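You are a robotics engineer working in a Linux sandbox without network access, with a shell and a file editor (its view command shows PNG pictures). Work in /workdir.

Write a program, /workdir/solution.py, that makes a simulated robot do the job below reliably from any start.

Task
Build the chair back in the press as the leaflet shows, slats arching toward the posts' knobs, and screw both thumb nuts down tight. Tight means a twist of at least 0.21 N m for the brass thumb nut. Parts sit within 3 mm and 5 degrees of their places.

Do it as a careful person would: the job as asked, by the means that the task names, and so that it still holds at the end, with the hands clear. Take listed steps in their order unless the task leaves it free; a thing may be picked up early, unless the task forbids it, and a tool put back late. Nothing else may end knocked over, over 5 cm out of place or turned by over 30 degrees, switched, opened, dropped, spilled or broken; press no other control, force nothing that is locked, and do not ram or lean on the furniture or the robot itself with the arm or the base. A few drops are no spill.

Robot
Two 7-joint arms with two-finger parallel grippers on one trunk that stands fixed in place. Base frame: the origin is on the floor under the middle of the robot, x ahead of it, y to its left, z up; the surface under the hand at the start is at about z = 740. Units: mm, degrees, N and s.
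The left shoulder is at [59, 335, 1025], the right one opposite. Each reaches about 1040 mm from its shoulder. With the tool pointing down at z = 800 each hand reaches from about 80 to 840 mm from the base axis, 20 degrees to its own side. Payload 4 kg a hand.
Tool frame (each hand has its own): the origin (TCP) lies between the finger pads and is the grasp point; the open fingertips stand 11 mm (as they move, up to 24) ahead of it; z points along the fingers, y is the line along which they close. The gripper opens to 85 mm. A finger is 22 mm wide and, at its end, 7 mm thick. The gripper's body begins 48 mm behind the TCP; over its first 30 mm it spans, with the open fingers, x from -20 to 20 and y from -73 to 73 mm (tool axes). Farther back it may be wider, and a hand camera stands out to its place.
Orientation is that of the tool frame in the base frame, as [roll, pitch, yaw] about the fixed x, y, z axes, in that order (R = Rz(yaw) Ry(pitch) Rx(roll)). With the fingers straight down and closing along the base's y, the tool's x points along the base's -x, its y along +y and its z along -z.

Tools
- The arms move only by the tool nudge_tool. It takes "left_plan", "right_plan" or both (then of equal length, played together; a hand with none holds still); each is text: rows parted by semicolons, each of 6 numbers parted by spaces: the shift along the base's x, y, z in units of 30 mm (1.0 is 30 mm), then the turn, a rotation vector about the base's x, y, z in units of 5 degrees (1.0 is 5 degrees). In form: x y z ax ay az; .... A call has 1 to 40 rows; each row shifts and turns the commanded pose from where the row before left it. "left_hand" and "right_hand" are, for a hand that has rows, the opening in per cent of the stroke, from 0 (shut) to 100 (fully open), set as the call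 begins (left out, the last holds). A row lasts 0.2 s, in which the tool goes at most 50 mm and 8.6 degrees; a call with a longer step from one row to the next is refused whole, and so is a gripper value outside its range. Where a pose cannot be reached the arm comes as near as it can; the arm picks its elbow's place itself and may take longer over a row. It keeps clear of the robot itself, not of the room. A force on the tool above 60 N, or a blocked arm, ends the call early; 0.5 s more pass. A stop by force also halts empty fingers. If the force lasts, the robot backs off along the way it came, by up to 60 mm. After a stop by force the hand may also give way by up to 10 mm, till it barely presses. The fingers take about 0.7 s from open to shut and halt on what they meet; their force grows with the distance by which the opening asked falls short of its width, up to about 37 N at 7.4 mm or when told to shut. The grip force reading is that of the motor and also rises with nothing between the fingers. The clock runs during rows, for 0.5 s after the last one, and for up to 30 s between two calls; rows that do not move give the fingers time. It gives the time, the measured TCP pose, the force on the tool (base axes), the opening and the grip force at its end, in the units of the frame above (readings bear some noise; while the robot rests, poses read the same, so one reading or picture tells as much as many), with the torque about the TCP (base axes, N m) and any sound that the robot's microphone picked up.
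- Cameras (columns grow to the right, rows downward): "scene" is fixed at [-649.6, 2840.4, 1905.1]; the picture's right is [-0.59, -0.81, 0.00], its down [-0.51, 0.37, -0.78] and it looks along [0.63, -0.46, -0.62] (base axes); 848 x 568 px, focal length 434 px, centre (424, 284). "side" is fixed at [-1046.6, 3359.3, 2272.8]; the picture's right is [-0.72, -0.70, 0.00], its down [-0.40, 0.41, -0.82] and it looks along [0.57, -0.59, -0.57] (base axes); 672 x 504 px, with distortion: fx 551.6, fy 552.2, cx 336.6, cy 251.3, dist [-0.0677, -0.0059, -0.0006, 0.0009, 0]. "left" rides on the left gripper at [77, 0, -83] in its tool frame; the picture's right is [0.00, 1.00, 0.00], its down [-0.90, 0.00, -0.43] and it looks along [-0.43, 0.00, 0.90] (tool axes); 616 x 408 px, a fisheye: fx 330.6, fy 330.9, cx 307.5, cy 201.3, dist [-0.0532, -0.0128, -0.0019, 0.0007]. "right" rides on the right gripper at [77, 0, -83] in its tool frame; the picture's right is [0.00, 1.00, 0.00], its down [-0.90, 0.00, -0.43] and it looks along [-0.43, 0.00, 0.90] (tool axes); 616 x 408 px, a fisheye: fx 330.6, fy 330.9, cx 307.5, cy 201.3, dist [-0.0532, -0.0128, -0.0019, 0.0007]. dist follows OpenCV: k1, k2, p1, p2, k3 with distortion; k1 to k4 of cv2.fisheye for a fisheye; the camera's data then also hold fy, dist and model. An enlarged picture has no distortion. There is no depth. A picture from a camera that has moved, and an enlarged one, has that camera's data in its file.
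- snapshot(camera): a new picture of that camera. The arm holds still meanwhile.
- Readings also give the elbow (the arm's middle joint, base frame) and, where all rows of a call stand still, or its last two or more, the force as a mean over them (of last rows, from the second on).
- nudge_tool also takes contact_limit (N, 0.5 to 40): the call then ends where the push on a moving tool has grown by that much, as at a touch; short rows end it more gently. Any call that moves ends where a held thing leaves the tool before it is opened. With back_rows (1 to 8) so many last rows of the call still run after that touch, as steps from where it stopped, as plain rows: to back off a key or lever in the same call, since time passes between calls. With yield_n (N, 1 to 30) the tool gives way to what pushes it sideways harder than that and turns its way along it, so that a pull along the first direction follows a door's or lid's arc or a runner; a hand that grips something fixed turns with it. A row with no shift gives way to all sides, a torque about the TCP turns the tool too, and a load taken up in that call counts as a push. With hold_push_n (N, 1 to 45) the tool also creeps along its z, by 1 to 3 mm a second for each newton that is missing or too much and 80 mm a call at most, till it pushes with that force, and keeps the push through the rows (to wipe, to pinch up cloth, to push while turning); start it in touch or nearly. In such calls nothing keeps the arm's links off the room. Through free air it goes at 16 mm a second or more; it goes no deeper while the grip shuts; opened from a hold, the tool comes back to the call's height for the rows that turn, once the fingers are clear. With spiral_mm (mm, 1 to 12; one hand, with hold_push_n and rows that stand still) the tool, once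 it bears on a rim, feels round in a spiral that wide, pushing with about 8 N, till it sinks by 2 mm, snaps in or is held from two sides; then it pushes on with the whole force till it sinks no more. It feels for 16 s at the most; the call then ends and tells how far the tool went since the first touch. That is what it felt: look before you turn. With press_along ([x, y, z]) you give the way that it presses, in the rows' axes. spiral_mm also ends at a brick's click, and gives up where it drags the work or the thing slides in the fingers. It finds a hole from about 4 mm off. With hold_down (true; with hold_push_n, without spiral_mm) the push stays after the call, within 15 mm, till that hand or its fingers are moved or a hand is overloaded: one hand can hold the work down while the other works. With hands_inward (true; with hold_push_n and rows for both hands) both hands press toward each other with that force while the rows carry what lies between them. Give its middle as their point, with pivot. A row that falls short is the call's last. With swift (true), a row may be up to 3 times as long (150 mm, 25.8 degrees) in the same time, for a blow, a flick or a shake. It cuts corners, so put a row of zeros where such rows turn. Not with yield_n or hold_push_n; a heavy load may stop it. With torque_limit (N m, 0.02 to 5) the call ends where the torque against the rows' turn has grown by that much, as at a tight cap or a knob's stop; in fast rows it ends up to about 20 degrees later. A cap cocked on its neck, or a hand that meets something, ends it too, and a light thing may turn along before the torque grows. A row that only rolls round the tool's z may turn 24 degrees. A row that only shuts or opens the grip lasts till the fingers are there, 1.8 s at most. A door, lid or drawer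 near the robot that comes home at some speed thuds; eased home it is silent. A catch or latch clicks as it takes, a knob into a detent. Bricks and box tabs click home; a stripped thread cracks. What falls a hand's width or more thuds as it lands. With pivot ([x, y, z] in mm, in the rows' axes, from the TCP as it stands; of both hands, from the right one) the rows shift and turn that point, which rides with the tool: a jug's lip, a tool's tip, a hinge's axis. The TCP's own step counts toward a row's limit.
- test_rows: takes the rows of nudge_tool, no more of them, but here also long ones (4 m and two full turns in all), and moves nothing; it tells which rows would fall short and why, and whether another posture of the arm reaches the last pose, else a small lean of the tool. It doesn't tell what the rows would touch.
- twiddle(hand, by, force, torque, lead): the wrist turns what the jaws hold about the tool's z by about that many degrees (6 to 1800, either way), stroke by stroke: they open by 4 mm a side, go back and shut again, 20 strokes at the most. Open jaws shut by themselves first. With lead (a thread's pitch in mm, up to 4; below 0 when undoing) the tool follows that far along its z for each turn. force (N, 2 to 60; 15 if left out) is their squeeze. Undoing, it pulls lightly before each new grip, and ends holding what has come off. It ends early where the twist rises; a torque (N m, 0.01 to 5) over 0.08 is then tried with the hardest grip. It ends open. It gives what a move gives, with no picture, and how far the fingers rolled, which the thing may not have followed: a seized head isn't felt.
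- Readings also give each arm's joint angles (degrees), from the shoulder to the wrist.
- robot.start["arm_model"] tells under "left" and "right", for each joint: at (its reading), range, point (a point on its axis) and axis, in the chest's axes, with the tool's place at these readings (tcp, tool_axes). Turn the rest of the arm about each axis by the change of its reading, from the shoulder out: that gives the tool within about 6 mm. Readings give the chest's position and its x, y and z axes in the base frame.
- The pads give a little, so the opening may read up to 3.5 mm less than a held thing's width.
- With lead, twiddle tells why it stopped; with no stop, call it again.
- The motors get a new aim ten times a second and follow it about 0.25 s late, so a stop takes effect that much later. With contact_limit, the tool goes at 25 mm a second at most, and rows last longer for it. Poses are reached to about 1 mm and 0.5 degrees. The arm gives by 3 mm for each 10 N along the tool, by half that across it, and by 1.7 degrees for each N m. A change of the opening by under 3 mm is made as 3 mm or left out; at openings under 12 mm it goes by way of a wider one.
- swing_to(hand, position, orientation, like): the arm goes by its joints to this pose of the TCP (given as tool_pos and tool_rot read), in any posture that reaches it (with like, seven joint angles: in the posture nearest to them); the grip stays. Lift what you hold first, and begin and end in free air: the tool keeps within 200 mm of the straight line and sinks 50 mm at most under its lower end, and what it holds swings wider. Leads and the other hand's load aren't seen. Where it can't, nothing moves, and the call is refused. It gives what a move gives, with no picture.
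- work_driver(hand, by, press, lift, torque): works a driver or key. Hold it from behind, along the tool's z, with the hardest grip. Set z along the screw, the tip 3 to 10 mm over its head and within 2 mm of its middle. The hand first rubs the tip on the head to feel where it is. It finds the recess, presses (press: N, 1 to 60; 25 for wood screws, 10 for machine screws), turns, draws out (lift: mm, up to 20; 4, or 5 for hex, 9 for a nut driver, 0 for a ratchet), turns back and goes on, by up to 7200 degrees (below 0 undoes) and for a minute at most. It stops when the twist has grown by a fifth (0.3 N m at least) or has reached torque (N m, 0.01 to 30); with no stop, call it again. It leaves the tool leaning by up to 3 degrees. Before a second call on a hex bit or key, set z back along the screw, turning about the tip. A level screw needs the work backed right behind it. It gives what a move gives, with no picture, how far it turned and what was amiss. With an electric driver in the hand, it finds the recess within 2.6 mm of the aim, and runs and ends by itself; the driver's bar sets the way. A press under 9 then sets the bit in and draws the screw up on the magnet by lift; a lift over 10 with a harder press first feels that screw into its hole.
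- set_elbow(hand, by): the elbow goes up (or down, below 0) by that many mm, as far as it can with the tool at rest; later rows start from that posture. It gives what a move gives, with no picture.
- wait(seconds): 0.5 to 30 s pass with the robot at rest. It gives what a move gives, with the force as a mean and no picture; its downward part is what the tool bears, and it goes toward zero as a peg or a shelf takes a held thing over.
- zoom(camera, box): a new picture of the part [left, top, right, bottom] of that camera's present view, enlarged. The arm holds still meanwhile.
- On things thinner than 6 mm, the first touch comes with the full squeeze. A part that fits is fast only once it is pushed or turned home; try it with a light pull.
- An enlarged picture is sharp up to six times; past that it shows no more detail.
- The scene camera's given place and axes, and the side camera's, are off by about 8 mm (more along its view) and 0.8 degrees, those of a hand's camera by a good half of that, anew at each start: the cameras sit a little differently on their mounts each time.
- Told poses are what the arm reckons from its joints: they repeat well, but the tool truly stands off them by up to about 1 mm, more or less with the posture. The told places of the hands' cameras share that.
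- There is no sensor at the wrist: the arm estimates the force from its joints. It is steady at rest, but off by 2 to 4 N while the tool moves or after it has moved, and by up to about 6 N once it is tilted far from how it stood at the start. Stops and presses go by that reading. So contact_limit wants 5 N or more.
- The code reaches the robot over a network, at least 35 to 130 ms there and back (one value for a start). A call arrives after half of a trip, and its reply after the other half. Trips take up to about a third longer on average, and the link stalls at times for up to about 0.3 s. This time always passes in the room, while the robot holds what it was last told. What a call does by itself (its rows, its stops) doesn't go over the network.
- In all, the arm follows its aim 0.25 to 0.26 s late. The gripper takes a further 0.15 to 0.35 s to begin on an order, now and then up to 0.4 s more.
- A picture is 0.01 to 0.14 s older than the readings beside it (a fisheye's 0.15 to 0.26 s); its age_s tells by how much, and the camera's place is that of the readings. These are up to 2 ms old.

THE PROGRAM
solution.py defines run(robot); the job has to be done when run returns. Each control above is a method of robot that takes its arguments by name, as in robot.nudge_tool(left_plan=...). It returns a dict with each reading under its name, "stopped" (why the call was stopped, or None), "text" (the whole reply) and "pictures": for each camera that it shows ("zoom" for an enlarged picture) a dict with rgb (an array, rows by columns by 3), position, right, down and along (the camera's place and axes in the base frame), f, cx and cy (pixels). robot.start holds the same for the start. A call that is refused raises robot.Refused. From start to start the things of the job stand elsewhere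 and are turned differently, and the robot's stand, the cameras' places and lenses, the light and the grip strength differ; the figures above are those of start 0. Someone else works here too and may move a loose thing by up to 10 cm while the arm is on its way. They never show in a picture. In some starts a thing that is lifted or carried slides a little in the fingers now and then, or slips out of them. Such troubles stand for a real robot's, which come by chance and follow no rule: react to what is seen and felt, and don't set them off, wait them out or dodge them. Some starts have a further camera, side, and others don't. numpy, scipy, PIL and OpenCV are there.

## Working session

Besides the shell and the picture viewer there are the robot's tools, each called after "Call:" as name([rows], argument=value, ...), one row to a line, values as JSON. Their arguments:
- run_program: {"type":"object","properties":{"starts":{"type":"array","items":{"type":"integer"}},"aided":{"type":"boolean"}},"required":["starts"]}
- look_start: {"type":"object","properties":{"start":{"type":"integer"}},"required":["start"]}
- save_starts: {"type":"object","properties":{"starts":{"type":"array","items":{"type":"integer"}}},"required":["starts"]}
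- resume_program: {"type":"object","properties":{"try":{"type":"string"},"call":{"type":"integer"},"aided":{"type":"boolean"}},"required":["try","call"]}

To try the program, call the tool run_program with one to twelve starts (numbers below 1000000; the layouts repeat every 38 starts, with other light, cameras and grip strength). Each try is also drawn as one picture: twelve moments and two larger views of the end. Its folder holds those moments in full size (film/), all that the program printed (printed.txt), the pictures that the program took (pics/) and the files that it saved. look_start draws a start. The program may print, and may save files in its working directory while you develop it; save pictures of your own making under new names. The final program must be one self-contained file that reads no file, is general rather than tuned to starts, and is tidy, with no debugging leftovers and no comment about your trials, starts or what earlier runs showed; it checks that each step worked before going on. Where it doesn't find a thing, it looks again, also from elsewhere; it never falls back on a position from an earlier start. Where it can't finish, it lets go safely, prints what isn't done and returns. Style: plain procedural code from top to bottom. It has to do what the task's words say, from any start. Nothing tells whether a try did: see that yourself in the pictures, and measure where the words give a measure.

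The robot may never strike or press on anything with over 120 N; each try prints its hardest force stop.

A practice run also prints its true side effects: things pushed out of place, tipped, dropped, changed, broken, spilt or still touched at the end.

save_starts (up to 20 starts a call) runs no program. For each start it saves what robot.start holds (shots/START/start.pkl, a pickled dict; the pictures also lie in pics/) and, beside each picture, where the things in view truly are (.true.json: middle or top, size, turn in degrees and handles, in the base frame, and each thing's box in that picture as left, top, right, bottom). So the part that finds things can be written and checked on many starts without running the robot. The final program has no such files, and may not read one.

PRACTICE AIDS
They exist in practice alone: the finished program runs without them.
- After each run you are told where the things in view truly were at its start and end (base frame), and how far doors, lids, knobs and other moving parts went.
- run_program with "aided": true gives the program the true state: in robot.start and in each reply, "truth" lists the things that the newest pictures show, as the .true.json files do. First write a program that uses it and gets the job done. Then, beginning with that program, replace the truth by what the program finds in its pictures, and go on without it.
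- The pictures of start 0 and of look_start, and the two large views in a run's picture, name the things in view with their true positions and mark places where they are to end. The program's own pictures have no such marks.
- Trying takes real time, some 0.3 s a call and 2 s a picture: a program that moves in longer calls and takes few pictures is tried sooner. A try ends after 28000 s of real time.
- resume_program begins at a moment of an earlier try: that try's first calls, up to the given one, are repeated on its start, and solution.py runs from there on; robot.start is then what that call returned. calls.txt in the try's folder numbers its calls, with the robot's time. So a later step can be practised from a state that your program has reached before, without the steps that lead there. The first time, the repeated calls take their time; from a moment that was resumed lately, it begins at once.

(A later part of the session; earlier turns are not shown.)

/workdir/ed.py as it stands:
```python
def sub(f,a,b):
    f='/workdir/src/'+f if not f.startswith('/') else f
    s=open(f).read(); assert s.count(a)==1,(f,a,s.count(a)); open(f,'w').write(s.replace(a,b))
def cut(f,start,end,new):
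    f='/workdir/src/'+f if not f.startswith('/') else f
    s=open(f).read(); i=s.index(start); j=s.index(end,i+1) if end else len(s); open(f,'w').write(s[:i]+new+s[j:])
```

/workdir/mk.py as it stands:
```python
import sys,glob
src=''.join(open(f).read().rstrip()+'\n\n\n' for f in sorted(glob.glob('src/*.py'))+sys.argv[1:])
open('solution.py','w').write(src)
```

```bash
cd /workdir && cat src/i_carry.py
```

```text
# ---------------------------------------------------------------- taking a part

BUILT = {}      # name -> step, for the parts that are in their places
HELD = {}       # the plan for the part that is in a hand
PEEK = 25.0     # how far above the start of its last descent a part is held while it is measured


def still_there(name, hand, point):
    """Measure a loose part's pose anew by what a hand sees of it round a point; tells whether it is still there."""
    for each in [RIDERS[name][0], name] if name in RIDERS else [name]:
        thing, others = loaded(each), things_but(each, *riders_of(each))
        if each not in RIDERS:
            points = in_sight(hand, thing, THINGS[each], others)
            shots = enlarge(hand, points[np.linalg.norm(points - point, axis=1) < 290])
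        spread = 1.5 if each in RIDERS else 6
        ways = on_table(spread, min(15, 50 * spread / span_of(each)))
        pose, sure, _ = fit(thing, THINGS[each], shots, ways, others)
        if sure < SURE - 0.07:
            forget(each)
            RIDERS.pop(each, None)
            return False
        note(each, pose)
    return True


def plan_drag(name):
    """The hand, the tool's pose on a part's top and the shift that bring the part where there is more room."""
    thing, pose, blocks = part_of(name), THINGS[name], blocks_but(name)
    points = apply(pose, thing["points"][::3])
    top, rim = np.r_[pose[:2, 3], points[:, 2].max()], points[points[:, 2] > TABLE + 2.5]
    shifts, walls = np.vstack([ring(length, 0) for length in (15, 28)]), blocks[1:]
    spare = np.array([room_for(rim + share * shifts[:, None], np.zeros(len(rim)), walls)
                      for share in (0, 0.15, 0.4, 0.7, 1)])
    middle = apply(THINGS["press"], (-190, 0, 0))[:2]
    worth = np.minimum(spare[-1], 45) - np.linalg.norm(top[:2] + shifts[:, :2] - middle, axis=1) / 4
    worth[spare.min(axis=0) < min(spare[0, 0] - 0.3, 3)] = -np.inf
    step, options = shifts[np.argmax(worth)], []
    for hand, heading, pitch in itertools.product(HANDS, range(-180, 180, 15), (0, 10, 20, 30, 40)):
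        touch = aim(top, heading, pitch) @ shift(x=10 * (pitch > 0), z=-fingertip(0))
        poses = np.array([shift(*share * step) @ touch for share in (0, 0.5, 1)] + [touch @ shift(z=-BACK_OFF)])
        if np.isfinite(worth.max()) and 270 < stretch(hand, poses).min() and stretch(hand, poses).max() < 725:
            cost = pitch / 10 - min(hand_room(shift(z=8) @ poses, 0, walls).min(), 10) + facing(hand, poses)[0]
            options.append((cost + max(0, -SIDE[hand] * top[1]) / 100, hand, poses[0]))
    for _, hand, touch in sorted(options, key=lambda option: option[0])[:25]:
        path = [touch @ shift(z=-BACK_OFF), shift(z=8) @ touch, shift(*step + 8 * UP) @ touch]
        if np.isfinite(best_track(hand, path, 0, blocks)[0]):
            return hand, path, step
    raise Trouble(f"found no way to take a {kind_of(name)}")


def drag(name):
    """Draw a part that cannot be gripped where it lies into the open, with the fingertips pressed on its top."""
    hand, path, step = plan_drag(name)
    go(hand, path, 0, name)
    grip(hand, 0)
    move(hand, path[1:2], 80)
    move(hand, [shift(z=-12) @ AIM[hand]], 10, contact_limit=5)
    move(hand, [], rest=3, hold_push_n=8, press_along=[0, 0, -1])
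    move(hand, [shift(*step) @ AIM[hand]], 20, hold_push_n=8, press_along=[0, 0, -1])
    AIM[hand] = tool(hand)
    move(hand, [shift(z=15) @ AIM[hand], shift(z=15) @ AIM[hand] @ shift(z=-BACK_OFF)], 100)
    forget(name)


def close_on(name, hand, path, width, wide):
    """Bring the open fingers round a part along a path and shut them; gives how the part lay off its known place."""
    before, other, eyes = THINGS[name], OTHER[hand], [(hand, path[1][:3, 3])]
    track, end = go(hand, path, wide, name), far_end(name, before, other)
    if span_of(name) > 100 and watch(other, end, CHANCE.normal((0, 0.5, 1), (0.2, 0.1, 0)), track[::2]):
        eyes.insert(0, (other, end + 100 * unit(end - before[:3, 3])))
    grip(hand, wide)
    if not all(still_there(name, *eye) for eye in eyes):
        raise Trouble(f"the {kind_of(name)} is not where it was")
    thin = apply(before, part_of(name)["points"])[:, 2].max() < TABLE + 8
    pick = shift(z=-1.5 * thin) @ THINGS[name] @ inv(before) @ path[1]
    move_exactly(hand, pick @ shift(z=-45), 50)
    blocked = move(hand, [AIM[hand] @ shift(z=45)], 25, contact_limit=10) and size(gap(tool(hand), pick)[:3]) > 2.5
    if not blocked:
        grip(hand, 0)
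    if blocked or not -4 < opening(hand) - width < 2.5:
        grip(hand, wide)
        move(hand, [AIM[hand] @ shift(z=-BACK_OFF)], 100)
        for each in set(NAMES) & set(THINGS) - set(BUILT) - set(RIDERS):
            if size(gap(THINGS[each], before)[:3]) < 200:
                forget(each)
        raise Trouble(f"could not get hold of the {kind_of(name)}")
    return THINGS[name] @ inv(before)


def roll_over(name, hand, path, after):
    """Tip a long part over an edge, so that it comes to rest on its next face."""
    width = ROLLS[kind_of(name)].width
    offset = close_on(name, hand, path, width, width + 7)
    move(hand, [offset @ pose for pose in path[2:-1]], 15, rest=2)
    grip(hand, width + 7)
    move(hand, [offset @ path[-1]], 60)
    THINGS[name] = offset @ after
    FALLEN.add(kind_of(name))


def take(plan):
    """Pick up a part as planned."""
    name, hand, balls = plan["name"], plan["hand"], part_of(plan["name"])["balls"]
    close_on(name, hand, pick_path(plan["pick"]), plan["width"], plan["pick width"])
    LOAD[hand] = np.c_[apply(plan["held"], balls[:, :3]), balls[:, 3]]
    HELD.update(plan, origin=THINGS[name], seat=RIDERS.pop(name, None))
    TURNING.pop(name, None)
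    forget(name)
    move(hand, [shift(z=LIFT) @ AIM[hand]], 80)
    keep_hold()


def holding():
    return opening(HELD["hand"]) > HELD["width"] - 4.5


def keep_hold():
    if not holding():
        raise Trouble(f"the {kind_of(HELD['name'])} slipped out of the fingers")


# ---------------------------------------------------------------- putting a part in its place


def landmarks(step, point):
    """The edges of what has been built, round a point, by which a step's part is lined up."""
    return joined([(part_of(name), shift(*-point) @ THINGS[name])
                   for name in ["press", *BUILT] if kind_of(name) in step.marks], step.radius)


def peeks(step, hover, point):
    """Tool poses above the hover pose, those first from which the part in the hand hides least of its place."""
    hand, name = HELD["hand"], HELD["name"]
    poses = np.array([shift(*offset) @ hover for offset in [PEEK * UP, *ring(32, PEEK, sides=8)]])
    marks, blocks = landmarks(step, point), blocks_but()
    seen = [len(in_sight(hand, marks, shift(*point), things_but() + [(part_of(name), pose @ HELD["held"])], pose))
            for pose in poses] * np.r_[1.2, np.ones(8)]
    spare = np.minimum(room_for(carried(poses, LOAD[hand]), LOAD[hand][:, 3], blocks),
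                       hand_room(poses, opening(hand), blocks))
    return [poses[k] for k in np.argsort(-seen) if spare[k] > min(10, spare[0] - 1)]


def bearings(step, hand, point):
    """How far the things round a point stand off their places as a hand's camera sees them, and its pictures."""
    held = part_of(HELD["name"]), tool(HELD["hand"]) @ HELD["held"]
    marks, others = landmarks(step, point), things_but() + [held]
    own = in_sight(hand, *held, things_but())
    own = own[np.linalg.norm(own - point, axis=1) < 190]
    shots = enlarge(hand, np.vstack([in_sight(hand, marks, shift(*point), others), own]))
    ways = WAYS[[0, 1, 2, 5]] * np.array([[4], [4], [1], [0.5]])
    found, sure, evidence = fit(marks, shift(*point), shots, ways, others, scanned=2)
    if step.kind == "saddle":
        found[1, 3] = point[1]
    return found @ shift(*-point) if sure > SURE - 0.07 and evidence > 5 else np.eye(4), shots


def measure_hold(shots):
    """Fit the held part to the pictures, and note how it sits in the hand; tells whether that could be made out."""
    hand, name = HELD["hand"], HELD["name"]
    pose, (x, y, z) = tool(hand) @ HELD["held"], tool(hand)[:3, :3].T

    def ways(slide):
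        spins = min(3 * slide, 100 * slide / span_of(name)) * y, 0.6 * x, 0.6 * z
        turns = [np.r_[np.cross(np.radians(spin), pose[:3, 3] - tool(hand)[:3, 3]), spin] for spin in spins]
        return [np.r_[slide * x, 0, 0, 0], np.r_[slide * z, 0, 0, 0], *turns, np.r_[0.5 * y, 0, 0, 0]]

    found, sure, _ = fit_near_or_far(part_of(name), pose, shots, ways, things_but())
    if sure > SURE - 0.12:
        HELD["held"] = inv(tool(hand)) @ found
    return sure > SURE - 0.12


def pictures_of(name, pose, eyes):
    """Pictures of a part; `eyes` gives for each hand the point to look round and the correction of its camera."""
    shots = []
    for hand, (point, correction) in eyes.items():
        points = in_sight(hand, part_of(name), inv(correction) @ pose, things_but(name))
        shots += [dict(shot, told=correction @ shot["told"])
                  for shot in enlarge(hand, points[np.linalg.norm(points - point, axis=1) < 190], 14)]
    return shots


def sits(name, pose, goal, sideways):
    """Whether a part is down at its goal, the right way round, and no more than so far to the side."""
    step = gap(goal, alike_nearest(name, pose, goal))
    across = np.ptp(apply(goal, part_of(name)["points"])[:, :2], axis=0)
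    rise = step[2] + np.radians(np.abs(step[4:2:-1]) @ across / 2)
    return -7 < rise < 5 and size(step[:2]) < sideways and size(step[3:5]) < 8 and abs(step[5]) < 20


def circling(start, end, radii, rows):
    """Poses from one to another that go round in small level ellipses on the way."""
    return [nudged(start, gap(start, end) * k / rows) if k in (0, rows) else
            shift(*radii * ring(min(1, k / 4, (rows - k) / 4), 0, sides=6)[k % 6, :2])
            @ nudged(start, gap(start, end) * k / rows) for k in range(rows + 1)]


def sink(hand, descent, wobble, force):
    """Lower the tool; past the mouth of a hole it goes round in small circles, or a tenon would stick on the chamfer."""
    top = AIM[hand]
    circles = circling(shift(z=-4) @ top, shift(z=-11) @ top, wobble, 35) if wobble else []
    move(hand, [*circles, shift(z=-descent - 2) @ top], 25, rest=1, contact_limit=force)


def line_up(step, goal, attempt):
    """Bring the held part over its goal and measure both; gives where the goal is seen, and the cameras that watch."""
    hand, other, name = HELD["hand"], OTHER[HELD["hand"]], HELD["name"]
    point = np.r_[goal[:2, 3], apply(goal, part_of(name)["points"])[:, 2].min()]
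    way, width, blocks = place_path(goal @ inv(HELD["held"]), step.descent), HELD["place width"], blocks_but()
    spots = [pose for pose in peeks(step, way[0], point) if np.isfinite(best_track(hand, [pose] + way, width, blocks)[0])]
    peek = spots[attempt % len(spots)] if spots else way[0]
    if attempt and can_follow(hand, [peek] + way, width, blocks):
        move(hand, [peek], 80, rest=1)
        track = joints(hand)[None]
    else:
        track = go(hand, [peek] + way, width, name)
    keep_hold()
    if step.after_audit and (attempt or NOW.pop("heard", None)):
        audit(other)
    end = far_end(name, goal, other)
    own = unit((camera_of(planned_shot(hand))[:3, 3] - end) * (1, SIDE[other], 0))
    sides = sorted(ring(1, 0.75)[8:14], key=lambda side: abs(own @ side) + abs(side.sum() - 0.75) / 3)
    watched = (span_of(name) > 25 or attempt) and any(watch(other, end, side, track[::2])
                                                      for side in np.roll(sides, -attempt, 0)[::2])
    offset, shots = bearings(step, hand, point)
    eyes = {hand: (point, np.eye(4))}
    if watched:
        theirs, more = bearings(step, other, end)
        eyes[other] = end, offset @ inv(theirs)
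        shots += [dict(shot, told=eyes[other][1] @ shot["told"]) for shot in more]
    return measure_hold(shots), offset, eyes


def slide_on(goal, eyes):
    """Work the bar onto both rods and down them; tells whether it got there, or else brings it up again.

    While one end is caught on a rod's tip the bar tips in the fingers; it is then levelled and tried anew. A bar
    that is held leaning goes only a little way on, and slides down by itself when it is let go."""
    hand, ways = HELD["hand"], WAYS[[2, 3, 0, 1, 5]] * np.array([[3], [4], [2], [1.5], [0.5]])
    level = shift(z=-3) @ AIM[hand] @ HELD["held"]
    for reach in (2.5, 3.5, 4.5):
        for depth, radii, rows, force in ((15, (reach, 1.3), 56, 30), (37, 0.8, 36, 22)):
            move(hand, circling(AIM[hand], shift(z=-depth) @ AIM[hand], radii, rows), 25, rest=2, contact_limit=force)
            pose = tool(hand) @ HELD["held"]
            found = fit(PARTS["bar"], pose, pictures_of("bar", pose, eyes), ways, things_but(), scanned=2)[0]
            HELD["held"] = inv(tool(hand)) @ nudged(pose, gap(pose, found) * (0, 0, 1, 1, 0, 0))
            rise = apply(found, [(x, 0, 0) for x in RODS])[:, 2].max() - goal[2, 3]
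            if not holding() or rise < (39 if abs(goal[2, 2]) < 0.997 else 14):
                return True
            if rise > 39:
                break
        move(hand, circling(AIM[hand], level @ inv(HELD["held"]), 0.8, 36), 25, rest=1)
    return False


def goes_in(step, goal, eyes, attempt):
    """Lower the held part from above its goal; tells whether it came down there."""
    hand, name = HELD["hand"], HELD["name"]
    if step.kind == "bar":
        return slide_on(goal, eyes)
    sink(hand, step.descent, step.wobble, 9 + 2 * attempt)
    if not holding():
        return True
    measure_hold(pictures_of(name, tool(hand) @ HELD["held"], eyes))
    return sits(name, tool(hand) @ HELD["held"], goal, 6)


def put(step):
    """Lower the held part into its place, lined up by what the cameras see, and let go of it there."""
    hand, name, goal = HELD["hand"], HELD["name"], HELD["goal"]
    for attempt in range(5):
        measured, offset, eyes = line_up(step, goal, attempt)
        if measured or attempt > 1:
            hover = shift(z=step.descent) @ offset @ goal @ inv(HELD["held"])
            move_exactly(hand, hover, span_of(name))
            if goes_in(step, offset @ goal, eyes, attempt):
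                break
            move(hand, [shift(z=hover[2, 3] + PEEK - AIM[hand][2, 3]) @ AIM[hand]], 50, rest=1)
    else:
        raise Trouble(f"the {kind_of(name)} would not go into its place")
    let_go(HELD["place width"])
    LAST_SEEN[name] = goal = alike_nearest(name, THINGS["press"] @ step.place, goal)
    pose = look_for(name, offset @ goal, pictures_of(name, offset @ goal, eyes))
    if pose is not None and sits(name, pose, offset @ goal, 4):
        THINGS[name], BUILT[name] = goal, step
    else:
        FALLEN.add(step.kind)


def let_go(width):
    hand = HELD["hand"]
    grip(hand, width)
    LOAD[hand] = NOTHING
    HELD.clear()
    move(hand, [AIM[hand] @ shift(z=-BACK_OFF)], 100, rest=1)


def on_press(name, pose):
    """Whether a part at this pose is in the way of what is built on the press."""
    x, y, z = apply(inv(THINGS["press"]) @ pose, part_of(name)["points"]).T
    return ((np.abs(x) < 32) & (np.abs(y) < 270) & (z > 45)).any()


def way_down(goal):
    """The tool's path for laying the held part down at a pose; its last few millimetres are left to the touch."""
    return place_path(shift(z=8) @ goal @ inv(HELD["held"]), LIFT - 8)


def set_down(goal, width):
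    """Lay the held part down at a pose on the table, or stand it where it stood."""
    hand, name = HELD["hand"], HELD["name"]
    go(hand, way_down(goal), width, name)
    keep_hold()
    move_exactly(hand, shift(z=20) @ goal @ inv(HELD["held"]), span_of(name))
    sink(hand, 22, 1.5 * (goal[2, 3] > TABLE + 50), 6)
    THINGS[name] = goal
    let_go(width)


def put_back():
    """Put the held part back where it was, or else anywhere on the table."""
    hand, name, width, origin, seat = (HELD[key] for key in ("hand", "name", "pick width", "origin", "seat"))
    keep_hold()
    move(hand, [shift(z=LIFT) @ AIM[hand]], 80)
    goals = [origin] * (not on_press(name, origin)) + [goal for way in ways_of(name) for goal in stopovers(name, way)]
    for goal in goals:
        if best_track(hand, way_down(goal), width, blocks_but())[1] is not None:
            set_down(goal, width)
            if seat and goal is origin:
                RIDERS[name] = seat
            return
    raise Trouble(f"found no place to lay a {kind_of(name)} down")


def free_hand():
    """After a mishap, put the held part down, or note where it fell."""
    hand, name = HELD["hand"], HELD["name"]
    try:
        put_back()
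    except Trouble:
        if holding():
            move(hand, [shift(z=TABLE - AIM[hand][2, 3]) @ AIM[hand]], 25, contact_limit=6)
        pose = tool(hand) @ HELD["held"]
        if size(gap(pose, HELD["origin"])[:3]) > LIFT + 5:
            LAST_SEEN[name] = pose
        FALLEN.add(kind_of(name))
        let_go(HELD["pick width"])


def audit(hand):
    """Look over the chair's parts that have been placed; one that is not seen in its place counts as astray."""
    names = [name for name in BUILT if kind_of(name) in ("post", "rung", "slat", "saddle")]
    points = apply(THINGS["press"], box(-15, 15, -200, 180, 30, 200))
    for toward in ((-1, 0.25 * SIDE[hand], 0.7), (-1, -0.3 * SIDE[hand], 1.2)):
        if names and look_at(hand, points, toward, 400):
            poses = [look_for(name, THINGS[name], close_up(hand, name, THINGS[name])) for name in names]
            names = [name for name, pose in zip(names, poses) if pose is None or not sits(name, pose, THINGS[name], 6)]
    for name in names:
        FALLEN.add(BUILT.pop(name).kind)
        forget(name)
    if names:
        raise Trouble(f"a {kind_of(names[0])} is not in its place")


def part_at(step):
    return next((name for name, each in BUILT.items() if each is step), None)


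def loose(kind=None):
    return [name for name in NAMES if name not in BUILT and kind in (None, kind_of(name))]


def take_stock(step):
    """Count as built what sits in a place as high as the step's; what was built higher up has to come off again."""
    for each in STEPS:
        place, rise = THINGS["press"] @ each.place, (each.place - step.place)[2, 3]
        if rise > 1 and part_at(each):
            if TURNING.get(part_at(each), {}).get("sunk", 0) > 0.5:
                raise Trouble(f"a {step.kind} is out of its place under the nuts")
            del BUILT[part_at(each)]
        for name in loose(each.kind):
            if abs(rise) < 1 and not part_at(each) and sits(name, THINGS[name], place, 5):
                THINGS[name], BUILT[name] = alike_nearest(name, place, THINGS[name]), each


def goal_of(step, name):
    """The pose to which a part is brought; the bar leans if the arms are too short to hold it level over the rods."""
    goal = shift(z=step.fall) @ THINGS["press"] @ step.place
    for lean in (0, 6, 9, 12, 14) if step.kind == "bar" else ():
        leaning = nudged(goal, np.array([-lean / 10, 0, 0, 0, -lean, 0]))
        if choose_grasp(name, leaning, leaning, step.descent + PEEK, part_of(name)["grasps"]):
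            return leaning
    return goal


def install(step):
    """Put a part in a step's place, or else move one that is in the way, or that cannot be taken there as it lies."""
    astray = sorted((name for name in loose() if on_press(name, THINGS[name])), key=lambda name: THINGS[name][2, 3])
    names = astray[-1:] or loose(step.kind)
    own = next(each for each in [step] + STEPS if each.kind == kind_of(names[0]) and not part_at(each))
    goal, drop = goal_of(own, names[0]), own.descent + PEEK
    if own is step:
        plans = [choose_grasp(name, THINGS[name], goal, drop, part_of(name)["grasps"]) for name in names]
        plans = [plan for plan in plans if plan] or [plan_move(name, THINGS[name], goal, drop) for name in names]
        if any(plans):
            take(min(filter(None, plans), key=lambda plan: plan["cost"]))
            return put(step)
    name = min(names, key=lambda name: round(upset(name, THINGS[name], goal) / 45) + CHANCE.random())
    if roll := plan_roll(name, THINGS[name], goal, drop):
        roll_over(name, *roll)
    elif plan := plan_stopover(name, goal, drop):
        take(plan)
        set_down(plan["goal"], plan["place width"])
    elif THINGS[name][2, 3] < TABLE + 16:
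        drag(name)
    else:
        raise Trouble(f"found no way to take a {own.kind} to its place")
```

```bash
cd /workdir && cat src/j_screw.py src/k_run.py src/z_log.py
```

```text
# ---------------------------------------------------------------- screwing a nut down

PITCH, NUT_START, NUT_SEAT = 1.25, 243.4, 236.3      # the thread, and a nut's height before and after
NUT_GRIP, NUT_OPEN = 31.0, 42.0
TURNING = {}      # name -> how a nut is turned, and how far it has sunk


def stroke_poses(point, pitch, headings):
    hold = shift(x=5 * np.sin(np.radians(pitch)), z=5 - fingertip(NUT_GRIP))
    return [aim(point + 1.5 * UP, heading, pitch) @ hold for heading in headings]


def stroke_path(point, pitch, first, sweep):
    poses = stroke_poses(point, pitch, np.arange(first, first - sweep - 1, -15))
    return [poses[0] @ shift(z=-BACK_OFF)] + poses


def plan_strokes(name):
    """The hand, its lean, its first heading and the sweep by which a nut is best turned."""
    point, blocks, options = THINGS[name][:3, 3], blocks_but(name), []
    for hand, *stroke in itertools.product(HANDS, (0, 15, 30, 45), range(-180, 180, 30), (180, 120, 90, 60)):
        poses = np.array(stroke_path(point, *stroke))
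        reach = stretch(hand, poses)
        if 262 < reach.min() and reach.max() < 729:
            options.append((360 / stroke[2] + stroke[0] / 30 + max(0, reach.max() - 660) / 25 + facing(hand, poses).mean()
                            + max(0, -SIDE[hand] * point[1]) / 100, hand, stroke))
    best = (np.inf,)
    for rough, hand, stroke in sorted(options):
        if rough + 1.5 > best[0]:
            break
        best = min(best, (rough + best_track(hand, stroke_path(point, *stroke), NUT_OPEN, blocks)[0], hand, stroke))
    if not np.isfinite(best[0]):
        raise Trouble("found no way to turn a nut")
    return {"hand": best[1], "stroke": best[2], "sunk": 0.0}


def measure_nut(name, plan):
    """Note where the nut is, and how far it has sunk since it was first seen from this pose of the hand."""
    hand = plan["hand"]
    ways = np.vstack([across_view(planned_shot(hand), THINGS[name][:3, 3], 3), WAYS[5] * 15, WAYS[2] * 5])
    pose, sure, _ = fit(PARTS["nut"], THINGS[name], close_up(hand, name, THINGS[name]), ways, things_but(name))
    if sure < SURE - 0.12:
        if plan["sunk"] < 0.5:
            FALLEN.add(BUILT.pop(name).kind)
            forget(name)
        raise Trouble("a nut is not seen on its rod")
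    THINGS[name] = pose
    plan["sunk"] = plan.setdefault("top", pose[2, 3]) - pose[2, 3]


def slips(hand, poses):
    """Turn on in small steps; tells whether the nut stood against a hard twist while the jaws rode over a corner."""
    widths, twists = [], []
    for pose in poses:
        move(hand, [pose])
        widths.append(opening(hand))
        twists.append(NOW[hand + "_ft_torque"][2])
    rise, fall = (widths - np.minimum.accumulate(widths)).max(), (np.maximum.accumulate(widths) - widths).max()
    return min(rise, fall) >= 0.35 and np.ptp(twists) >= 0.25


def stroke(name, plan, feel):
    """One stroke with the jaws shut and back with them open; with `feel`, tells whether the nut is tight."""
    hand, (pitch, first, sweep), point = plan["hand"], plan["stroke"], THINGS[name][:3, 3]
    sinking = PITCH * sweep / 360
    forth = stroke_poses(point - sinking * UP, pitch, np.linspace(first, first - sweep, int(sweep / 8.5) + 2))
    grip(hand, 0)
    if not -4 < opening(hand) - NUT_GRIP < 2.5:
        grip(hand, NUT_OPEN)
        raise Trouble("could not get hold of a nut")
    tight = False
    if feel:
        move(hand, stroke_poses(point, pitch, np.linspace(first, first - sweep + 48, int(sweep / 8.5) + 2))[1:])
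        tight = slips(hand, stroke_poses(point, pitch, np.linspace(first - sweep + 42, first - sweep, 8)))
    else:
        move(hand, forth[1:], rest=1)
    grip(hand, NUT_OPEN)
    move(hand, forth[-2::-1], rest=1)
    THINGS[name] = shift(z=-sinking * (not tight)) @ THINGS[name]
    return tight


def approach_nut(name, plan):
    hand = plan["hand"]
    path = stroke_path(THINGS[name][:3, 3], *plan["stroke"])
    go(hand, path, NUT_OPEN, name)
    grip(hand, NUT_OPEN)
    if move(hand, [path[1]], 25, rest=1, contact_limit=10):
        raise Trouble("the fingers met something at a nut")


def screw(name, tighten):
    """Turn a nut down to just above its seat, or on until it is tight."""
    plan = TURNING.get(name) or TURNING.setdefault(name, plan_strokes(name))
    hand, (_, _, sweep), depth = plan["hand"], plan["stroke"], NUT_START - NUT_SEAT
    if plan["sunk"] > depth - 1.5 and not tighten:
        return
    approach_nut(name, plan)
    try:
        for _ in range(16):
            measure_nut(name, plan)
            strokes = int((depth - 0.5 - plan["sunk"]) / PITCH * 360 / sweep)
            if strokes < 1 and not tighten:
                return
            for _ in range(int(np.clip(strokes, 1, 720 // sweep))):
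                if not can_follow(hand, stroke_path(THINGS[name][:3, 3], *plan["stroke"])[1:], NUT_OPEN, blocks_but(name)):
                    move(hand, [AIM[hand] @ shift(z=-BACK_OFF)], 100)
                    approach_nut(name, plan)
                if stroke(name, plan, strokes < 1):
                    return
        raise Trouble("a nut did not come down tight")
    finally:
        grip(hand, NUT_OPEN)
        move(hand, [AIM[hand] @ shift(z=-BACK_OFF)], 100)
# ---------------------------------------------------------------- the job

# A step: its title in the leaflet, the kind of part and its place on the press; the last descent into that place and
# the radius of the circles on the way in; the kinds of things that the part is lined up by, and within what radius;
# how far it falls when let go; whether what has been built is looked over first.
Step = namedtuple("Step", "title kind place descent wobble marks radius fall after_audit", defaults=(0, False))
LOWER, CHAIR = shift(0, -7, 42) @ turn(z=-90), ("press", "post", "rung", "slat")
STEPS = [
    Step("the lower post", "post", LOWER, 33, 0, CHAIR, 150),
    *(Step("the rungs", "rung", LOWER @ shift(x, 0, 69), 20, 1.5, ("post",), 45) for x in RUNG_HOLES[::-1]),
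    *(Step("the slats", "slat", LOWER @ shift(x, 0, 69), 20, 1.5, ("post",), 45) for x in SLAT_SLOTS[::-1]),
    Step("the upper post", "post", LOWER @ shift(z=138) @ turn(x=180), 21, 0, CHAIR, 150, after_audit=True),
    *(Step("the saddles", "saddle", shift(0, y, 194) @ turn(z=90), 18, 0, CHAIR[1:], 70) for y in CRADLES[::-1]),
    Step("the bar", "bar", shift(z=216) @ turn(z=90), 48, 0.8, ("press",), 260, after_audit=True),
    *(Step("the washers", "washer", shift(0, y, 227.5), 18, 0.7, ("press",), 18, fall=10.5) for y in RODS[::-1]),
    *(Step("the thumb nuts", "nut", shift(0, y, NUT_START), 18, 0.7, ("press",), 18) for y in RODS[::-1])]


def build():
    """Go through the leaflet's steps in their order; what is done already is passed over."""
    if "leaflet" not in THINGS:
        find_press()
    for step in STEPS:
        for _ in range(9):
            if not part_at(step):
                search()
                if step.after_audit:
                    audit("left")
                take_stock(step)
            if not part_at(step):
                install(step)
        if not part_at(step):
            raise Trouble(f"the {step.kind} did not stay in its place")
        if step.kind == "nut":
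            screw(part_at(step), tighten=False)
    for step in (STEPS[-1], STEPS[-2], STEPS[-1]):
        screw(part_at(step), tighten=True)
    audit("left")


def run(robot):
    NOW.update(robot.start, robot=robot)
    mishaps = []
    while len(mishaps) < 20 and mishaps.count(mishaps[-1] if mishaps else None) < 4:
        try:
            build()
            print("The chair back is in the press and both thumb nuts are tight.")
            break
        except Trouble as trouble:
            mishaps.append((len(BUILT), str(trouble)))
            if HELD:
                free_hand()
    else:
        left = dict.fromkeys(step.title for step in STEPS if not part_at(step))
        print(f"Not done: {', '.join([*left, 'tightening the nuts'])} ({mishaps[-1][1]}).")
    if "press" in THINGS:
        for hand in HANDS:
            park(hand)
# ---- dev logging
import pickle, time, traceback
np.set_printoptions(precision=2, suppress=True, linewidth=200)
LOGF=[None]; NCALL=[0]; NFIT=[0]; TRUE={}; T0=time.time()
def log(*a):
    if LOGF[0] is None: LOGF[0]=open('log.txt','w')
    print(*a,file=LOGF[0],flush=True)
def ps(p): return '(%.1f %.1f %.1f y%.1f t%.1f)'%(*p[:3,3],yaw_of(p),tilt_of(p))
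_call = call
def call(control, **a):
    try: r = _call(control, **a)
    except NOW['robot'].Refused as e:
        log('   REFUSED',control,e,{k:np.round(v).tolist() for k,v in a.items() if k in('position','orientation','like','box')}); raise
    NCALL[0]+=1
    h = a.get('hand') or ('left' if 'left_plan' in a else 'right' if 'right_plan' in a else None)
    if h:
        opts={k:v for k,v in a.items() if k not in ('hand','left_plan','right_plan','position','orientation','like')}
        ex=[l for l in r['text'].split('\n') if l and not l.startswith(('left_','right_','clock','chest','left joints','right joints','stops so','hardest press'))]
        log('   #%d %.0fs %s %s'%(NCALL[0],r['clock'],control[:5],h[0]), r[h+'_tool_pos'], r[h+'_tool_rot'], 'F', r[h+'_force'], 'T',r[h+'_ft_torque'],'w', r[h+'_gripper_width'], 'J', [int(v) for v in r[h+'_joint angles']], {k:(round(v,2) if isinstance(v,float) else v) for k,v in opts.items()} or '', ('STOP ' if r['stopped'] else '')+' | '.join(ex)[:300])
    return r
_as_shot=as_shot
def as_shot(picture,hand):
    s=_as_shot(picture,hand); s['call']=NCALL[0]; s['truth']=NOW.get('truth'); return s
KINDS={'ash chair post':'post','short oak rung':'rung','arched cherry slat':'slat','walnut saddle block':'saddle','press bar':'bar','steel washer':'washer','brass thumb nut':'nut','parts block':'rack','washer rest':'rest'}
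def nearest_truth(pose,shots,kind=None):
    best=None
    for s in shots:
        for t in s.get('truth') or []:
            if kind and KINDS.get(t['name'])!=kind: continue
            c=pose[:3,3]+(6.3*pose[:3,0] if 'slat' in t['name'] else 0); d=c-t['centre']
            if best is None or size(d)<best[0]: best=(size(d),d,t)
    return '' if best is None or best[0]>150 else 'true %s d%s y%s t%s'%(KINDS.get(best[2]['name'],best[2]['name']),best[1].round(1),best[2]['yaw'],best[2]['tilt'])
_fit=fit
def fit(part,pose,shots,free,others=(),scanned=3):
    import sys
    t=time.time(); r=_fit(part,pose,shots,free,others,scanned); f=sys._getframe(1)
    while f.f_code.co_name.startswith('<') or f.f_code.co_name=='fit_near_or_far': f=f.f_back
    name=f.f_locals.get('each') or f.f_locals.get('name') or ''; NFIT[0]+=1
    log('  fit%d %s %s %s sure %.2f ev %.0f moved %s -> %s %s [%.1fs]'%(NFIT[0],f.f_code.co_name,name,''.join(s['hand'][0] for s in shots),r[1],r[2],gap(pose,r[0]).round(1),ps(r[0]),nearest_truth(r[0],shots,kind_of(name)) if name and f.f_code.co_name!='bearings' else '',time.time()-t))
    for s in shots:
        if not s.get('saved'):
            pickle.dump({k:v for k,v in s.items() if k!='tone'},open('shot%d%s.pkl'%(s['call'],s['hand'][0]),'wb')); s['saved']=1
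    key=lambda p: next((k for k,v in PARTS.items() if v is p),None) or {k:v for k,v in p.items()}
    pickle.dump(dict(part=key(part),pose=pose,shots=[('%d%s'%(s['call'],s['hand'][0]),s['told'],s['arms']) for s in shots],free=free,others=[(key(p),q) for p,q in others],scanned=scanned,result=r,mount={k:v.copy() for k,v in MOUNT_ERROR.items()}),open('fit%d.pkl'%NFIT[0],'wb'))
    return r
def traced(name,show=lambda a,r:''):
    fn=globals()[name]
    def wrap(*a,**k):
        t=time.time()
        try: r=fn(*a,**k)
        except Trouble as e:
            log('  !! %s raised %r'%(name,e)); raise
        log(' %s %s [%.1fs]'%(name,show(a,r),time.time()-t)); return r
    globals()[name]=wrap
traced('look_over',lambda a,r:ps(THINGS[a[0]])+' up %s %s'%(THINGS[a[0]][:3,2].round(1),nearest_truth(THINGS[a[0]],[NOW],'post'))); traced('roll_over'); traced('plan_roll',lambda a,r:'none' if r is None else r[0]+ps(r[2])); traced('dark_holes',lambda a,r:str(r))
traced('calibrate',lambda a,r:'%s %s %s'%(ps(THINGS['press']),MOUNT_ERROR['right'],MOUNT_ERROR['left']))
traced('choose_grasp',lambda a,r:a[0]+(' none' if r is None else ' %s cost %.1f w%g/%g/%g pick %s place %s'%(r['hand'],r['cost'],r['width'],r['pick width'],r['place width'],ps(r['pick']@turn(x=180)),ps(r['goal']@inv(r['held'])@turn(x=180)))))
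traced('look_at',lambda a,r:'%s %s cost %.1f'%(a[0],r,view_cost(a[0],tool(a[0])[None],a[1],np.array(a[2],float),a[3])[0]))
traced('route',lambda a,r:'%s %s'%(a[0],None if r is None else len(r)))
traced('plan_drag',lambda a,r:'%s %s %s'%(r[0],ps(r[1][1]),r[2])); traced('go',lambda a,r:a[0]); traced('search'); traced('take'); traced('put'); traced('free_hand'); traced('set_down'); traced('audit'); traced('hunt',lambda a,r:ps(THINGS[a[0]])); traced('look_round',lambda a,r:'none' if r is None else ps(r)); traced('put_back'); traced('goes_in',lambda a,r:str(r)); traced('examine',lambda a,r:'none' if r is None else ps(r)); traced('plan_stopover',lambda a,r:'none' if r is None else ps(r['goal'])); traced('build')
traced('sits',lambda a,r:'%s %s %s'%(a[0],r,gap(a[2],a[1]).round(1)))
traced('plan_strokes',lambda a,r:str(r)); traced('measure_nut',lambda a,r:'sunk %.2f'%a[1]['sunk']); traced('stroke',lambda a,r:'%s %s'%(a[2],r)); traced('screw')
def save_state():
    state=dict(THINGS=THINGS,BUILT={n:[k for k,s in enumerate(STEPS) if s is t][0] for n,t in BUILT.items()},RIDERS=RIDERS,MOUNT_ERROR=MOUNT_ERROR,AIM=AIM,LAST_SEEN=LAST_SEEN,FALLEN=FALLEN,TURNING=TURNING,LENS={h:{k:v for k,v in l.items() if k not in('rgb','tone','truth')} for h,l in LENS.items()},NOW={k:v for k,v in NOW.items() if k not in('robot','pictures','truth')})
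    pickle.dump(state,open('state%d.pkl'%NCALL[0],'wb'))
_search=search
def search():
    save_state()
    log('=== %d built, at call %d clock %.0f real %.0f missing %s'%(len(BUILT),NCALL[0],NOW['clock'],time.time()-T0,missing()))
    if len(BUILT)>=STOP_AFTER: raise SystemExit
    return _search()
_swing=swing
def swing(hand,goal):
    r=_swing(hand,goal)
    if not r: log('  SWING OFF',hand,goal.round(),joints(hand).round())
    return r
STOP_AFTER=99
_run=run
def run(robot):
    try: _run(robot)
    except SystemExit: pass
    except Exception: log(traceback.format_exc()); print(traceback.format_exc()[-600:])
    log('=== end clock %.0f real %.0f'%(NOW['clock'],time.time()-T0))
```

```bash
cd /workdir && python3 - <<'E'
from ed import *
sub('z_log.py',"name=f.f_locals.get('each') or f.f_locals.get('name') or ''","name=next((v for v in (f.f_locals.get('each'),f.f_locals.get('name')) if isinstance(v,str)),'')")
E
python3 mk.py; cat lg.sh; grep -v '^   #' runs/042_start73/log.txt | cut -c1-210 | head -120
```

```text
#!/bin/bash
# lg.sh run start from-pattern [calls]
f=runs/$(printf %03d $1)_start$2/log.txt
if [ -n "$4" ]; then sed -n "/$3/,\$p" $f; else sed -n "/$3/,\$p" $f | grep -vE '^   #|^ route . ?|^ search|^ go |^ take|^ put |^ sits .* True' | sed 's/ \[[0-9.]*s\]$//'; fi | cut -c1-${W:-200}
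  fit1 centre_camera  r sure 0.71 ev 69 moved [ 5.2  3.6 -4.6  0.   0.   0. ] -> (435.1 -159.0 1115.2 y-180.0 t180.0)  [0.1s]
  fit2 centre_camera  rr sure 0.83 ev 82 moved [0.2 0.2 0.2 0.  0.  0. ] -> (430.1 -162.4 1120.0 y-180.0 t180.0)  [0.0s]
  fit3 centre_camera  l sure 0.74 ev 67 moved [-2.5 -1.3 -0.5  0.   0.   0. ] -> (347.7 136.8 1172.1 y180.0 t180.0)  [0.1s]
  fit4 centre_camera  ll sure 0.84 ev 80 moved [0.2 0.2 0.  0.  0.  0. ] -> (350.4 138.3 1172.6 y180.0 t180.0)  [0.0s]
 route right 1 [0.0s]
 look_at right True cost 0.1 [3.0s]
 route right 1 [0.0s]
 look_at right True cost 0.2 [2.8s]
 route left 1 [0.0s]
 look_at left True cost 0.2 [3.7s]
 route left 1 [0.0s]
 look_at left True cost 0.2 [2.8s]
  fit5 calibrate  r sure 0.35 ev 56 moved [-0.4  0.3  0.   0.   0.   0. ] -> (702.1 10.3 740.0 y0.0 t0.0)  [0.0s]
  fit6 calibrate  r sure 0.36 ev 64 moved [1.7 0.2 0.8 0.  0.  0. ] -> (704.2 10.2 740.8 y0.0 t0.0)  [0.0s]
  fit7 calibrate  l sure 0.60 ev 172 moved [-0.5 -0.  -0.2  0.   0.   0. ] -> (702.0 10.0 739.8 y0.0 t0.0)  [0.0s]
  fit8 calibrate  l sure 0.51 ev 123 moved [-0.5 -0.3 -0.1  0.   0.   0. ] -> (702.0 9.7 739.9 y0.0 t0.0)  [0.0s]
 calibrate (702.8 9.6 740.0 y-0.1 t0.0) [-2.59 -2.64 -6.51  0.17 -0.37  0.58] [ 1.61  1.91  0.53 -0.22 -0.16  0.18] [0.4s]
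  fit9 calibrate  r sure 0.61 ev 173 moved [ 0. -0. -0.  0.  0.  0.] -> (702.8 9.6 740.0 y-0.1 t0.0)  [0.0s]
  fit10 calibrate  r sure 0.65 ev 161 moved [-0.1  0.3  0.   0.   0.   0. ] -> (702.7 9.9 740.0 y-0.1 t0.0)  [0.0s]
  fit11 calibrate  l sure 0.63 ev 205 moved [-0.   0.1 -0.1  0.   0.   0. ] -> (702.7 9.7 739.9 y-0.1 t0.0)  [0.0s]
  fit12 calibrate  l sure 0.61 ev 175 moved [-0.1 -0.  -0.   0.   0.   0. ] -> (702.6 9.6 740.0 y-0.1 t0.0)  [0.0s]
 calibrate (702.7 9.6 740.0 y-0.1 t0.0) [-2.59 -2.63 -6.51  0.18 -0.37  0.59] [ 1.61  1.92  0.53 -0.22 -0.15  0.18] [0.6s]
=== 0 built, at call 20 clock 15 real 36 missing ['rack', 'bar', 'post 0', 'post 1', 'rest', 'saddle 0', 'saddle 1', 'nut 0', 'nut 1']
 route left 1 [0.0s]
 look_at left True cost 0.0 [5.2s]
  fit13 recognise rack l sure 0.61 ev 386 moved [1.1 4.3 0.  0.  0.  1.1] -> (599.1 396.4 740.0 y-88.9 t0.0)  [0.2s]
  fit14 recognise rack l sure 0.10 ev -257 moved [0.4 5.9 0.  0.  0.  2.7] -> (598.3 398.0 740.0 y92.7 t0.0)  [0.2s]
  fit15 recognise bar l sure 0.32 ev 4 moved [-4.8 -2.4  0.   0.   0.   1.1] -> (615.7 284.7 750.0 y88.1 t0.0)  [0.1s]
  fit16 recognise bar l sure 0.54 ev 54 moved [-2.1  0.5  0.   0.   0.  -0.8] -> (608.3 52.6 750.0 y88.2 t0.0) true bar d[-1.7  0.6  0. ] y-92.0 t0 [0.1s]
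 route right 1 [0.0s]
 look_at right True cost 0.2 [3.5s]
  fit17 recognise post 0 r sure 0.10 ev 6 moved [-0.6  0.8  0.  -0.  -0.  -0.1] -> (541.8 -44.0 754.0 y-90.1 t180.0) true post d[ -0.2 -12.    0. ] y-90.0 t180 [0.1s]
  fit18 recognise post 0 r sure 0.16 ev 20 moved [-0.4  0.6  0.  -0.   0.  -0.1] -> (542.1 -10.2 754.0 y89.9 t180.0) true post d[ 0.1 21.8  0. ] y-90.0 t180 [0.1s]
  fit19 recognise post 0 r sure 0.15 ev 11 moved [ 1.6 -0.5  0.   0.  -0.   0.6] -> (444.1 -20.1 754.0 y-80.6 t180.0) true post d[ 1.1 -3.1  0. ] y100.0 t0 [0.1s]
  fit20 recognise post 0 r sure 0.08 ev 11 moved [ 1.7 -3.9  0.   0.  -0.   0.7] -> (439.1 10.0 754.0 y99.4 t180.0) true post d[-3.9 27.   0. ] y100.0 t0 [0.1s]
 route right 1 [0.0s]
 look_at right True cost 0.2 [4.2s]
 route right 1 [0.0s]
 look_at right True cost 0.7 [4.8s]
 route left 1 [0.0s]
 look_at left True cost 0.5 [3.2s]
  fit21 recognise post 0 l sure 0.35 ev 61 moved [-0.8 -0.2  0.   0.  -0.  -0.2] -> (541.7 -45.0 754.0 y-90.2 t180.0) true post d[ -0.3 -13.    0. ] y-90.0 t180 [0.0s]
  fit22 recognise post 0 l sure 0.27 ev 59 moved [-0.7 -0.1  0.  -0.   0.  -0.2] -> (541.8 -10.9 754.0 y89.8 t180.0) true post d[-0.2 21.1  0. ] y-90.0 t180 [0.0s]
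  fit23 recognise post 0 l sure 0.39 ev 65 moved [ 0.1  1.1  0.   0.   0.  -0.5] -> (450.6 -63.5 754.0 y-80.5 t180.0) true post d[  7.6 -46.5   0. ] y100.0 t0 [0.0s]
  fit24 recognise post 0 l sure 0.18 ev 54 moved [ 0.2  2.5  0.  -0.  -0.  -0.5] -> (444.7 -28.6 754.0 y99.5 t180.0) true post d[  1.7 -11.6   0. ] y100.0 t0 [0.0s]
  fit25 recognise post 0 l sure 0.20 ev 49 moved [ 0.1  0.5  0.  -0.   0.  -0.4] -> (443.1 -19.1 754.0 y-80.4 t180.0) true post d[ 0.1 -2.1  0. ] y100.0 t0 [0.0s]
  fit26 recognise post 0 l sure 0.21 ev 52 moved [ 0.4  0.4  0.   0.  -0.  -0.4] -> (437.5 14.4 754.0 y99.6 t180.0) true post d[-5.5 31.4  0. ] y100.0 t0 [0.0s]
 route left 1 [0.0s]
 look_at left True cost 0.4 [2.9s]
 route left 1 [0.0s]
 look_at left True cost 0.1 [4.7s]
  fit27 recognise saddle 0 l sure 0.50 ev 20 moved [ 1.  -3.4  0.   0.   0.   6.7] -> (696.4 376.2 752.0 y-73.3 t0.0)  [0.0s]
  fit28 recognise saddle 1 l sure 0.22 ev 16 moved [-0.9  0.9  0.   0.   0.  -0.1] -> (542.0 150.4 752.0 y-0.1 t0.0)  [0.0s]
  fit29 recognise nut 0 l sure 0.27 ev -2 moved [-3.5  0.4  0.   0.   0.   0.9] -> (516.9 554.9 747.5 y-89.1 t0.0)  [0.0s]
  fit30 recognise nut 0 l sure 0.19 ev -10 moved [-0.  -5.4  0.   0.   0.  -8.4] -> (602.9 531.7 747.5 y-98.4 t0.0)  [0.0s]
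  fit31 recognise nut 0 l sure 0.16 ev -11 moved [-0.2  3.5  0.   0.   0.  -4.6] -> (542.8 163.1 747.5 y-94.6 t0.0)  [0.0s]
 route left 1 [0.0s]
 route right 1 [0.0s]
 look_at right True cost 0.1 [3.9s]
  fit32 recognise post 0 r sure 0.38 ev 59 moved [ 2.  -1.5  0.   0.   0.  -0.1] -> (542.0 -33.8 754.0 y-90.1 t180.0) true post d[-0.  -1.8  0. ] y-90.0 t180 [0.1s]
  fit33 recognise post 0 r sure 0.40 ev 40 moved [ 2.   0.   0.   0.   0.  -0.3] -> (541.9 1.7 754.0 y89.7 t180.0) true post d[-0.1 33.7  0. ] y-90.0 t180 [0.1s]
  fit34 recognise post 0 r sure 0.12 ev 25 moved [1.4 0.5 0.  0.  0.  0.7] -> (443.9 -19.2 754.0 y-80.5 t180.0) true post d[ 0.9 -2.2  0. ] y100.0 t0 [0.1s]
  fit35 recognise post 0 r sure 0.12 ev 27 moved [ 1.7 -4.   0.   0.   0.   0.7] -> (439.0 10.0 754.0 y99.4 t180.0) true post d[-4. 27.  0.] y100.0 t0 [0.0s]
  fit36 recognise saddle 1 r sure 0.62 ev 51 moved [3.2 1.1 0.  0.  0.  0.8] -> (420.7 -396.8 752.0 y30.8 t0.0) true saddle d[-0.3 -0.8  0. ] y-149.0 t0 [0.0s]
  fit37 recognise nut 0 r sure 0.19 ev -14 moved [0.5 2.3 0.  0.  0.  0. ] -> (542.9 161.9 747.5 y-90.0 t0.0)  [0.0s]
  fit38 recognise nut 0 r sure 0.20 ev -14 moved [ 0.6  1.7  0.   0.   0.  -5.7] -> (760.5 -316.1 747.5 y-95.7 t0.0)  [0.0s]
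 route left 1 [0.0s]
 route right 1 [0.0s]
 look_at right True cost 3.4 [4.1s]
  fit39 recognise rest r sure 0.52 ev 80 moved [ 1.7  2.   0.   0.   0.  -0.9] -> (608.9 -323.5 740.0 y-70.9 t0.0)  [0.1s]
  fit40 recognise nut 0 r sure 0.67 ev 55 moved [1.6 0.4 0.  0.  0.  8.5] -> (483.8 -300.1 747.5 y-81.5 t0.0) true nut d[-0.2  0.9  0.5] y-109.0 t0 [0.0s]
  fit41 recognise nut 1 r sure 0.65 ev 51 moved [ 0.5  1.5  0.   0.   0.  -6.7] -> (500.2 -389.0 747.5 y-96.7 t0.0) true nut d[-0.8  0.   0.5] y46.0 t0 [0.0s]
 route left 1 [0.0s]
 route right 1 [0.0s]
 look_at right True cost 0.2 [5.2s]
  fit42 recognise post 0 r sure 0.56 ev 79 moved [ 2.2 -2.4  0.  -0.   0.  -0.1] -> (541.9 -32.4 754.0 y-90.1 t180.0) true post d[-0.1 -0.4  0. ] y-90.0 t180 [0.1s]
  fit43 recognise post 0 r sure 0.45 ev 53 moved [ 2.2 -2.3  0.  -0.   0.  -0.1] -> (541.9 1.7 754.0 y89.9 t180.0) true post d[-0.1 33.7  0. ] y-90.0 t180 [0.1s]
 route right 1 [0.0s]
 route left 1 [0.0s]
 look_at left True cost 0.4 [3.9s]
  fit44 recognise post 1 l sure 0.22 ev 33 moved [ 0.8 -0.2  0.  -0.  -0.  -0.5] -> (443.8 -19.8 754.0 y-80.5 t180.0) true post d[ 0.8 -2.8  0. ] y100.0 t0 [0.0s]
  fit45 recognise post 1 l sure 0.14 ev 28 moved [ 1.1 -0.1  0.  -0.   0.  -0.5] -> (438.2 13.9 754.0 y99.5 t180.0) true post d[-4.8 30.9  0. ] y100.0 t0 [0.1s]
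  fit46 recognise post 1 l sure 0.38 ev 49 moved [-0.1  3.5  0.   0.  -0.  -0.5] -> (450.4 -58.6 754.0 y-80.5 t180.0) true post d[  7.4 -41.6   0. ] y100.0 t0 [0.1s]
  fit47 recognise post 1 l sure 0.17 ev 46 moved [-0.1  4.9  0.   0.   0.  -0.5] -> (444.5 -23.7 754.0 y99.5 t180.0) true post d[ 1.5 -6.7  0. ] y100.0 t0 [0.1s]
 route left 1 [0.0s]
 look_at left True cost 0.2 [4.6s]
  fit48 recognise post 1 l sure 0.14 ev -5 moved [ 1.1 -0.4  0.   0.   0.  -0.4] -> (444.3 -20.2 754.0 y-80.4 t180.0) true post d[ 1.3 -3.2  0. ] y100.0 t0 [0.1s]
  fit49 recognise post 1 l sure 0.20 ev -0 moved [ 1.2  1.1  0.  -0.   0.  -0.4] -> (438.4 14.8 754.0 y99.6 t180.0) true post d[-4.6 31.8  0. ] y100.0 t0 [0.1s]
  fit50 recognise post 1 l sure 0.16 ev 1 moved [-0.4  1.5  0.  -0.  -0.  -0.4] -> (450.3 -55.8 754.0 y-80.4 t180.0) true post d[  7.3 -38.8   0. ] y100.0 t0 [0.1s]
  fit51 recognise post 1 l sure 0.18 ev 9 moved [-0.1  1.5  0.  -0.   0.  -0.4] -> (444.6 -22.3 754.0 y99.6 t180.0) true post d[ 1.6 -5.3  0. ] y100.0 t0 [0.1s]
 route left 1 [0.0s]
 look_at left True cost 0.3 [4.2s]
 route left 1 [0.0s]
 route right 1 [0.0s]
 look_at right True cost 0.3 [3.4s]
  fit52 recognise post 1 r sure 0.08 ev -38 moved [-1.3 -0.7  0.  -0.  -0.  -0.4] -> (444.1 -17.8 754.0 y-80.4 t180.0) true post d[ 1.1 -0.8  0. ] y100.0 t0 [0.1s]
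  fit53 recognise post 1 r sure 0.15 ev -30 moved [-1.4  1.5  0.  -0.   0.  -0.4] -> (438.1 17.9 754.0 y99.6 t180.0) true post d[-4.9 34.9  0. ] y100.0 t0 [0.1s]
  fit54 recognise post 1 r sure 0.12 ev -28 moved [ 1.4 -4.3  0.  -0.  -0.  -0.4] -> (451.8 -63.9 754.0 y-80.4 t180.0) true post d[  8.8 -46.9   0. ] y100.0 t0 [0.1s]
  fit55 recognise post 1 r sure 0.12 ev -18 moved [-0.   5.7  0.   0.   0.  -0.4] -> (444.5 -20.4 754.0 y99.6 t180.0) true post d[ 1.5 -3.4  0. ] y100.0 t0 [0.1s]
 route left 1 [0.0s]
 route right 1 [0.0s]
 look_at right True cost 0.4 [2.9s]
 route left 1 [0.0s]
 route right 1 [0.0s]
 look_at right True cost 0.6 [3.5s]
 route right 1 [0.0s]
 route left 1 [0.0s]
 look_at left True cost 1.2 [3.7s]
  fit56 recognise post 1 l sure 0.26 ev 37 moved [ 1.1 -2.5  0.   0.   0.   0.7] -> (443.8 -19.6 754.0 y-80.5 t180.0) true post d[ 0.8 -2.6  0. ] y100.0 t0 [0.1s]
  fit57 recognise post 1 l sure 0.14 ev 28 moved [ 0.2  0.4  0.  -0.  -0.   0.7] -> (437.7 16.9 754.0 y99.5 t180.0) true post d[-5.3 33.9  0. ] y100.0 t0 [0.1s]
 route right 1 [0.0s]
 route left 1 [0.0s]
 look_at left True cost 0.2 [3.0s]
 route left 1 [0.0s]
 look_at left True cost 0.3 [6.4s]
 route right 1 [0.0s]
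 look_at right True cost 0.1 [5.4s]
  fit58 look_round post 1 lr sure 0.12 ev -102 moved [-4.9  0.3  9.8 -0.  -3.4 -0.1] -> (697.8 3.0 791.8 y-90.1 t3.4)  [0.2s]
  fit59 look_round post 1 lr sure 0.13 ev -130 moved [ 7.5 -1.  -2.8 -0.4 -3.8 -0.1] -> (710.2 1.6 779.2 y-90.3 t4.1)  [0.2s]
  fit60 look_round post 1 lr sure 0.12 ev -130 moved [ 3.7  5.5  4.4 -0.4 -2.3 -0.3] -> (706.4 8.1 786.4 y-90.3 t17.8)  [0.2s]
```

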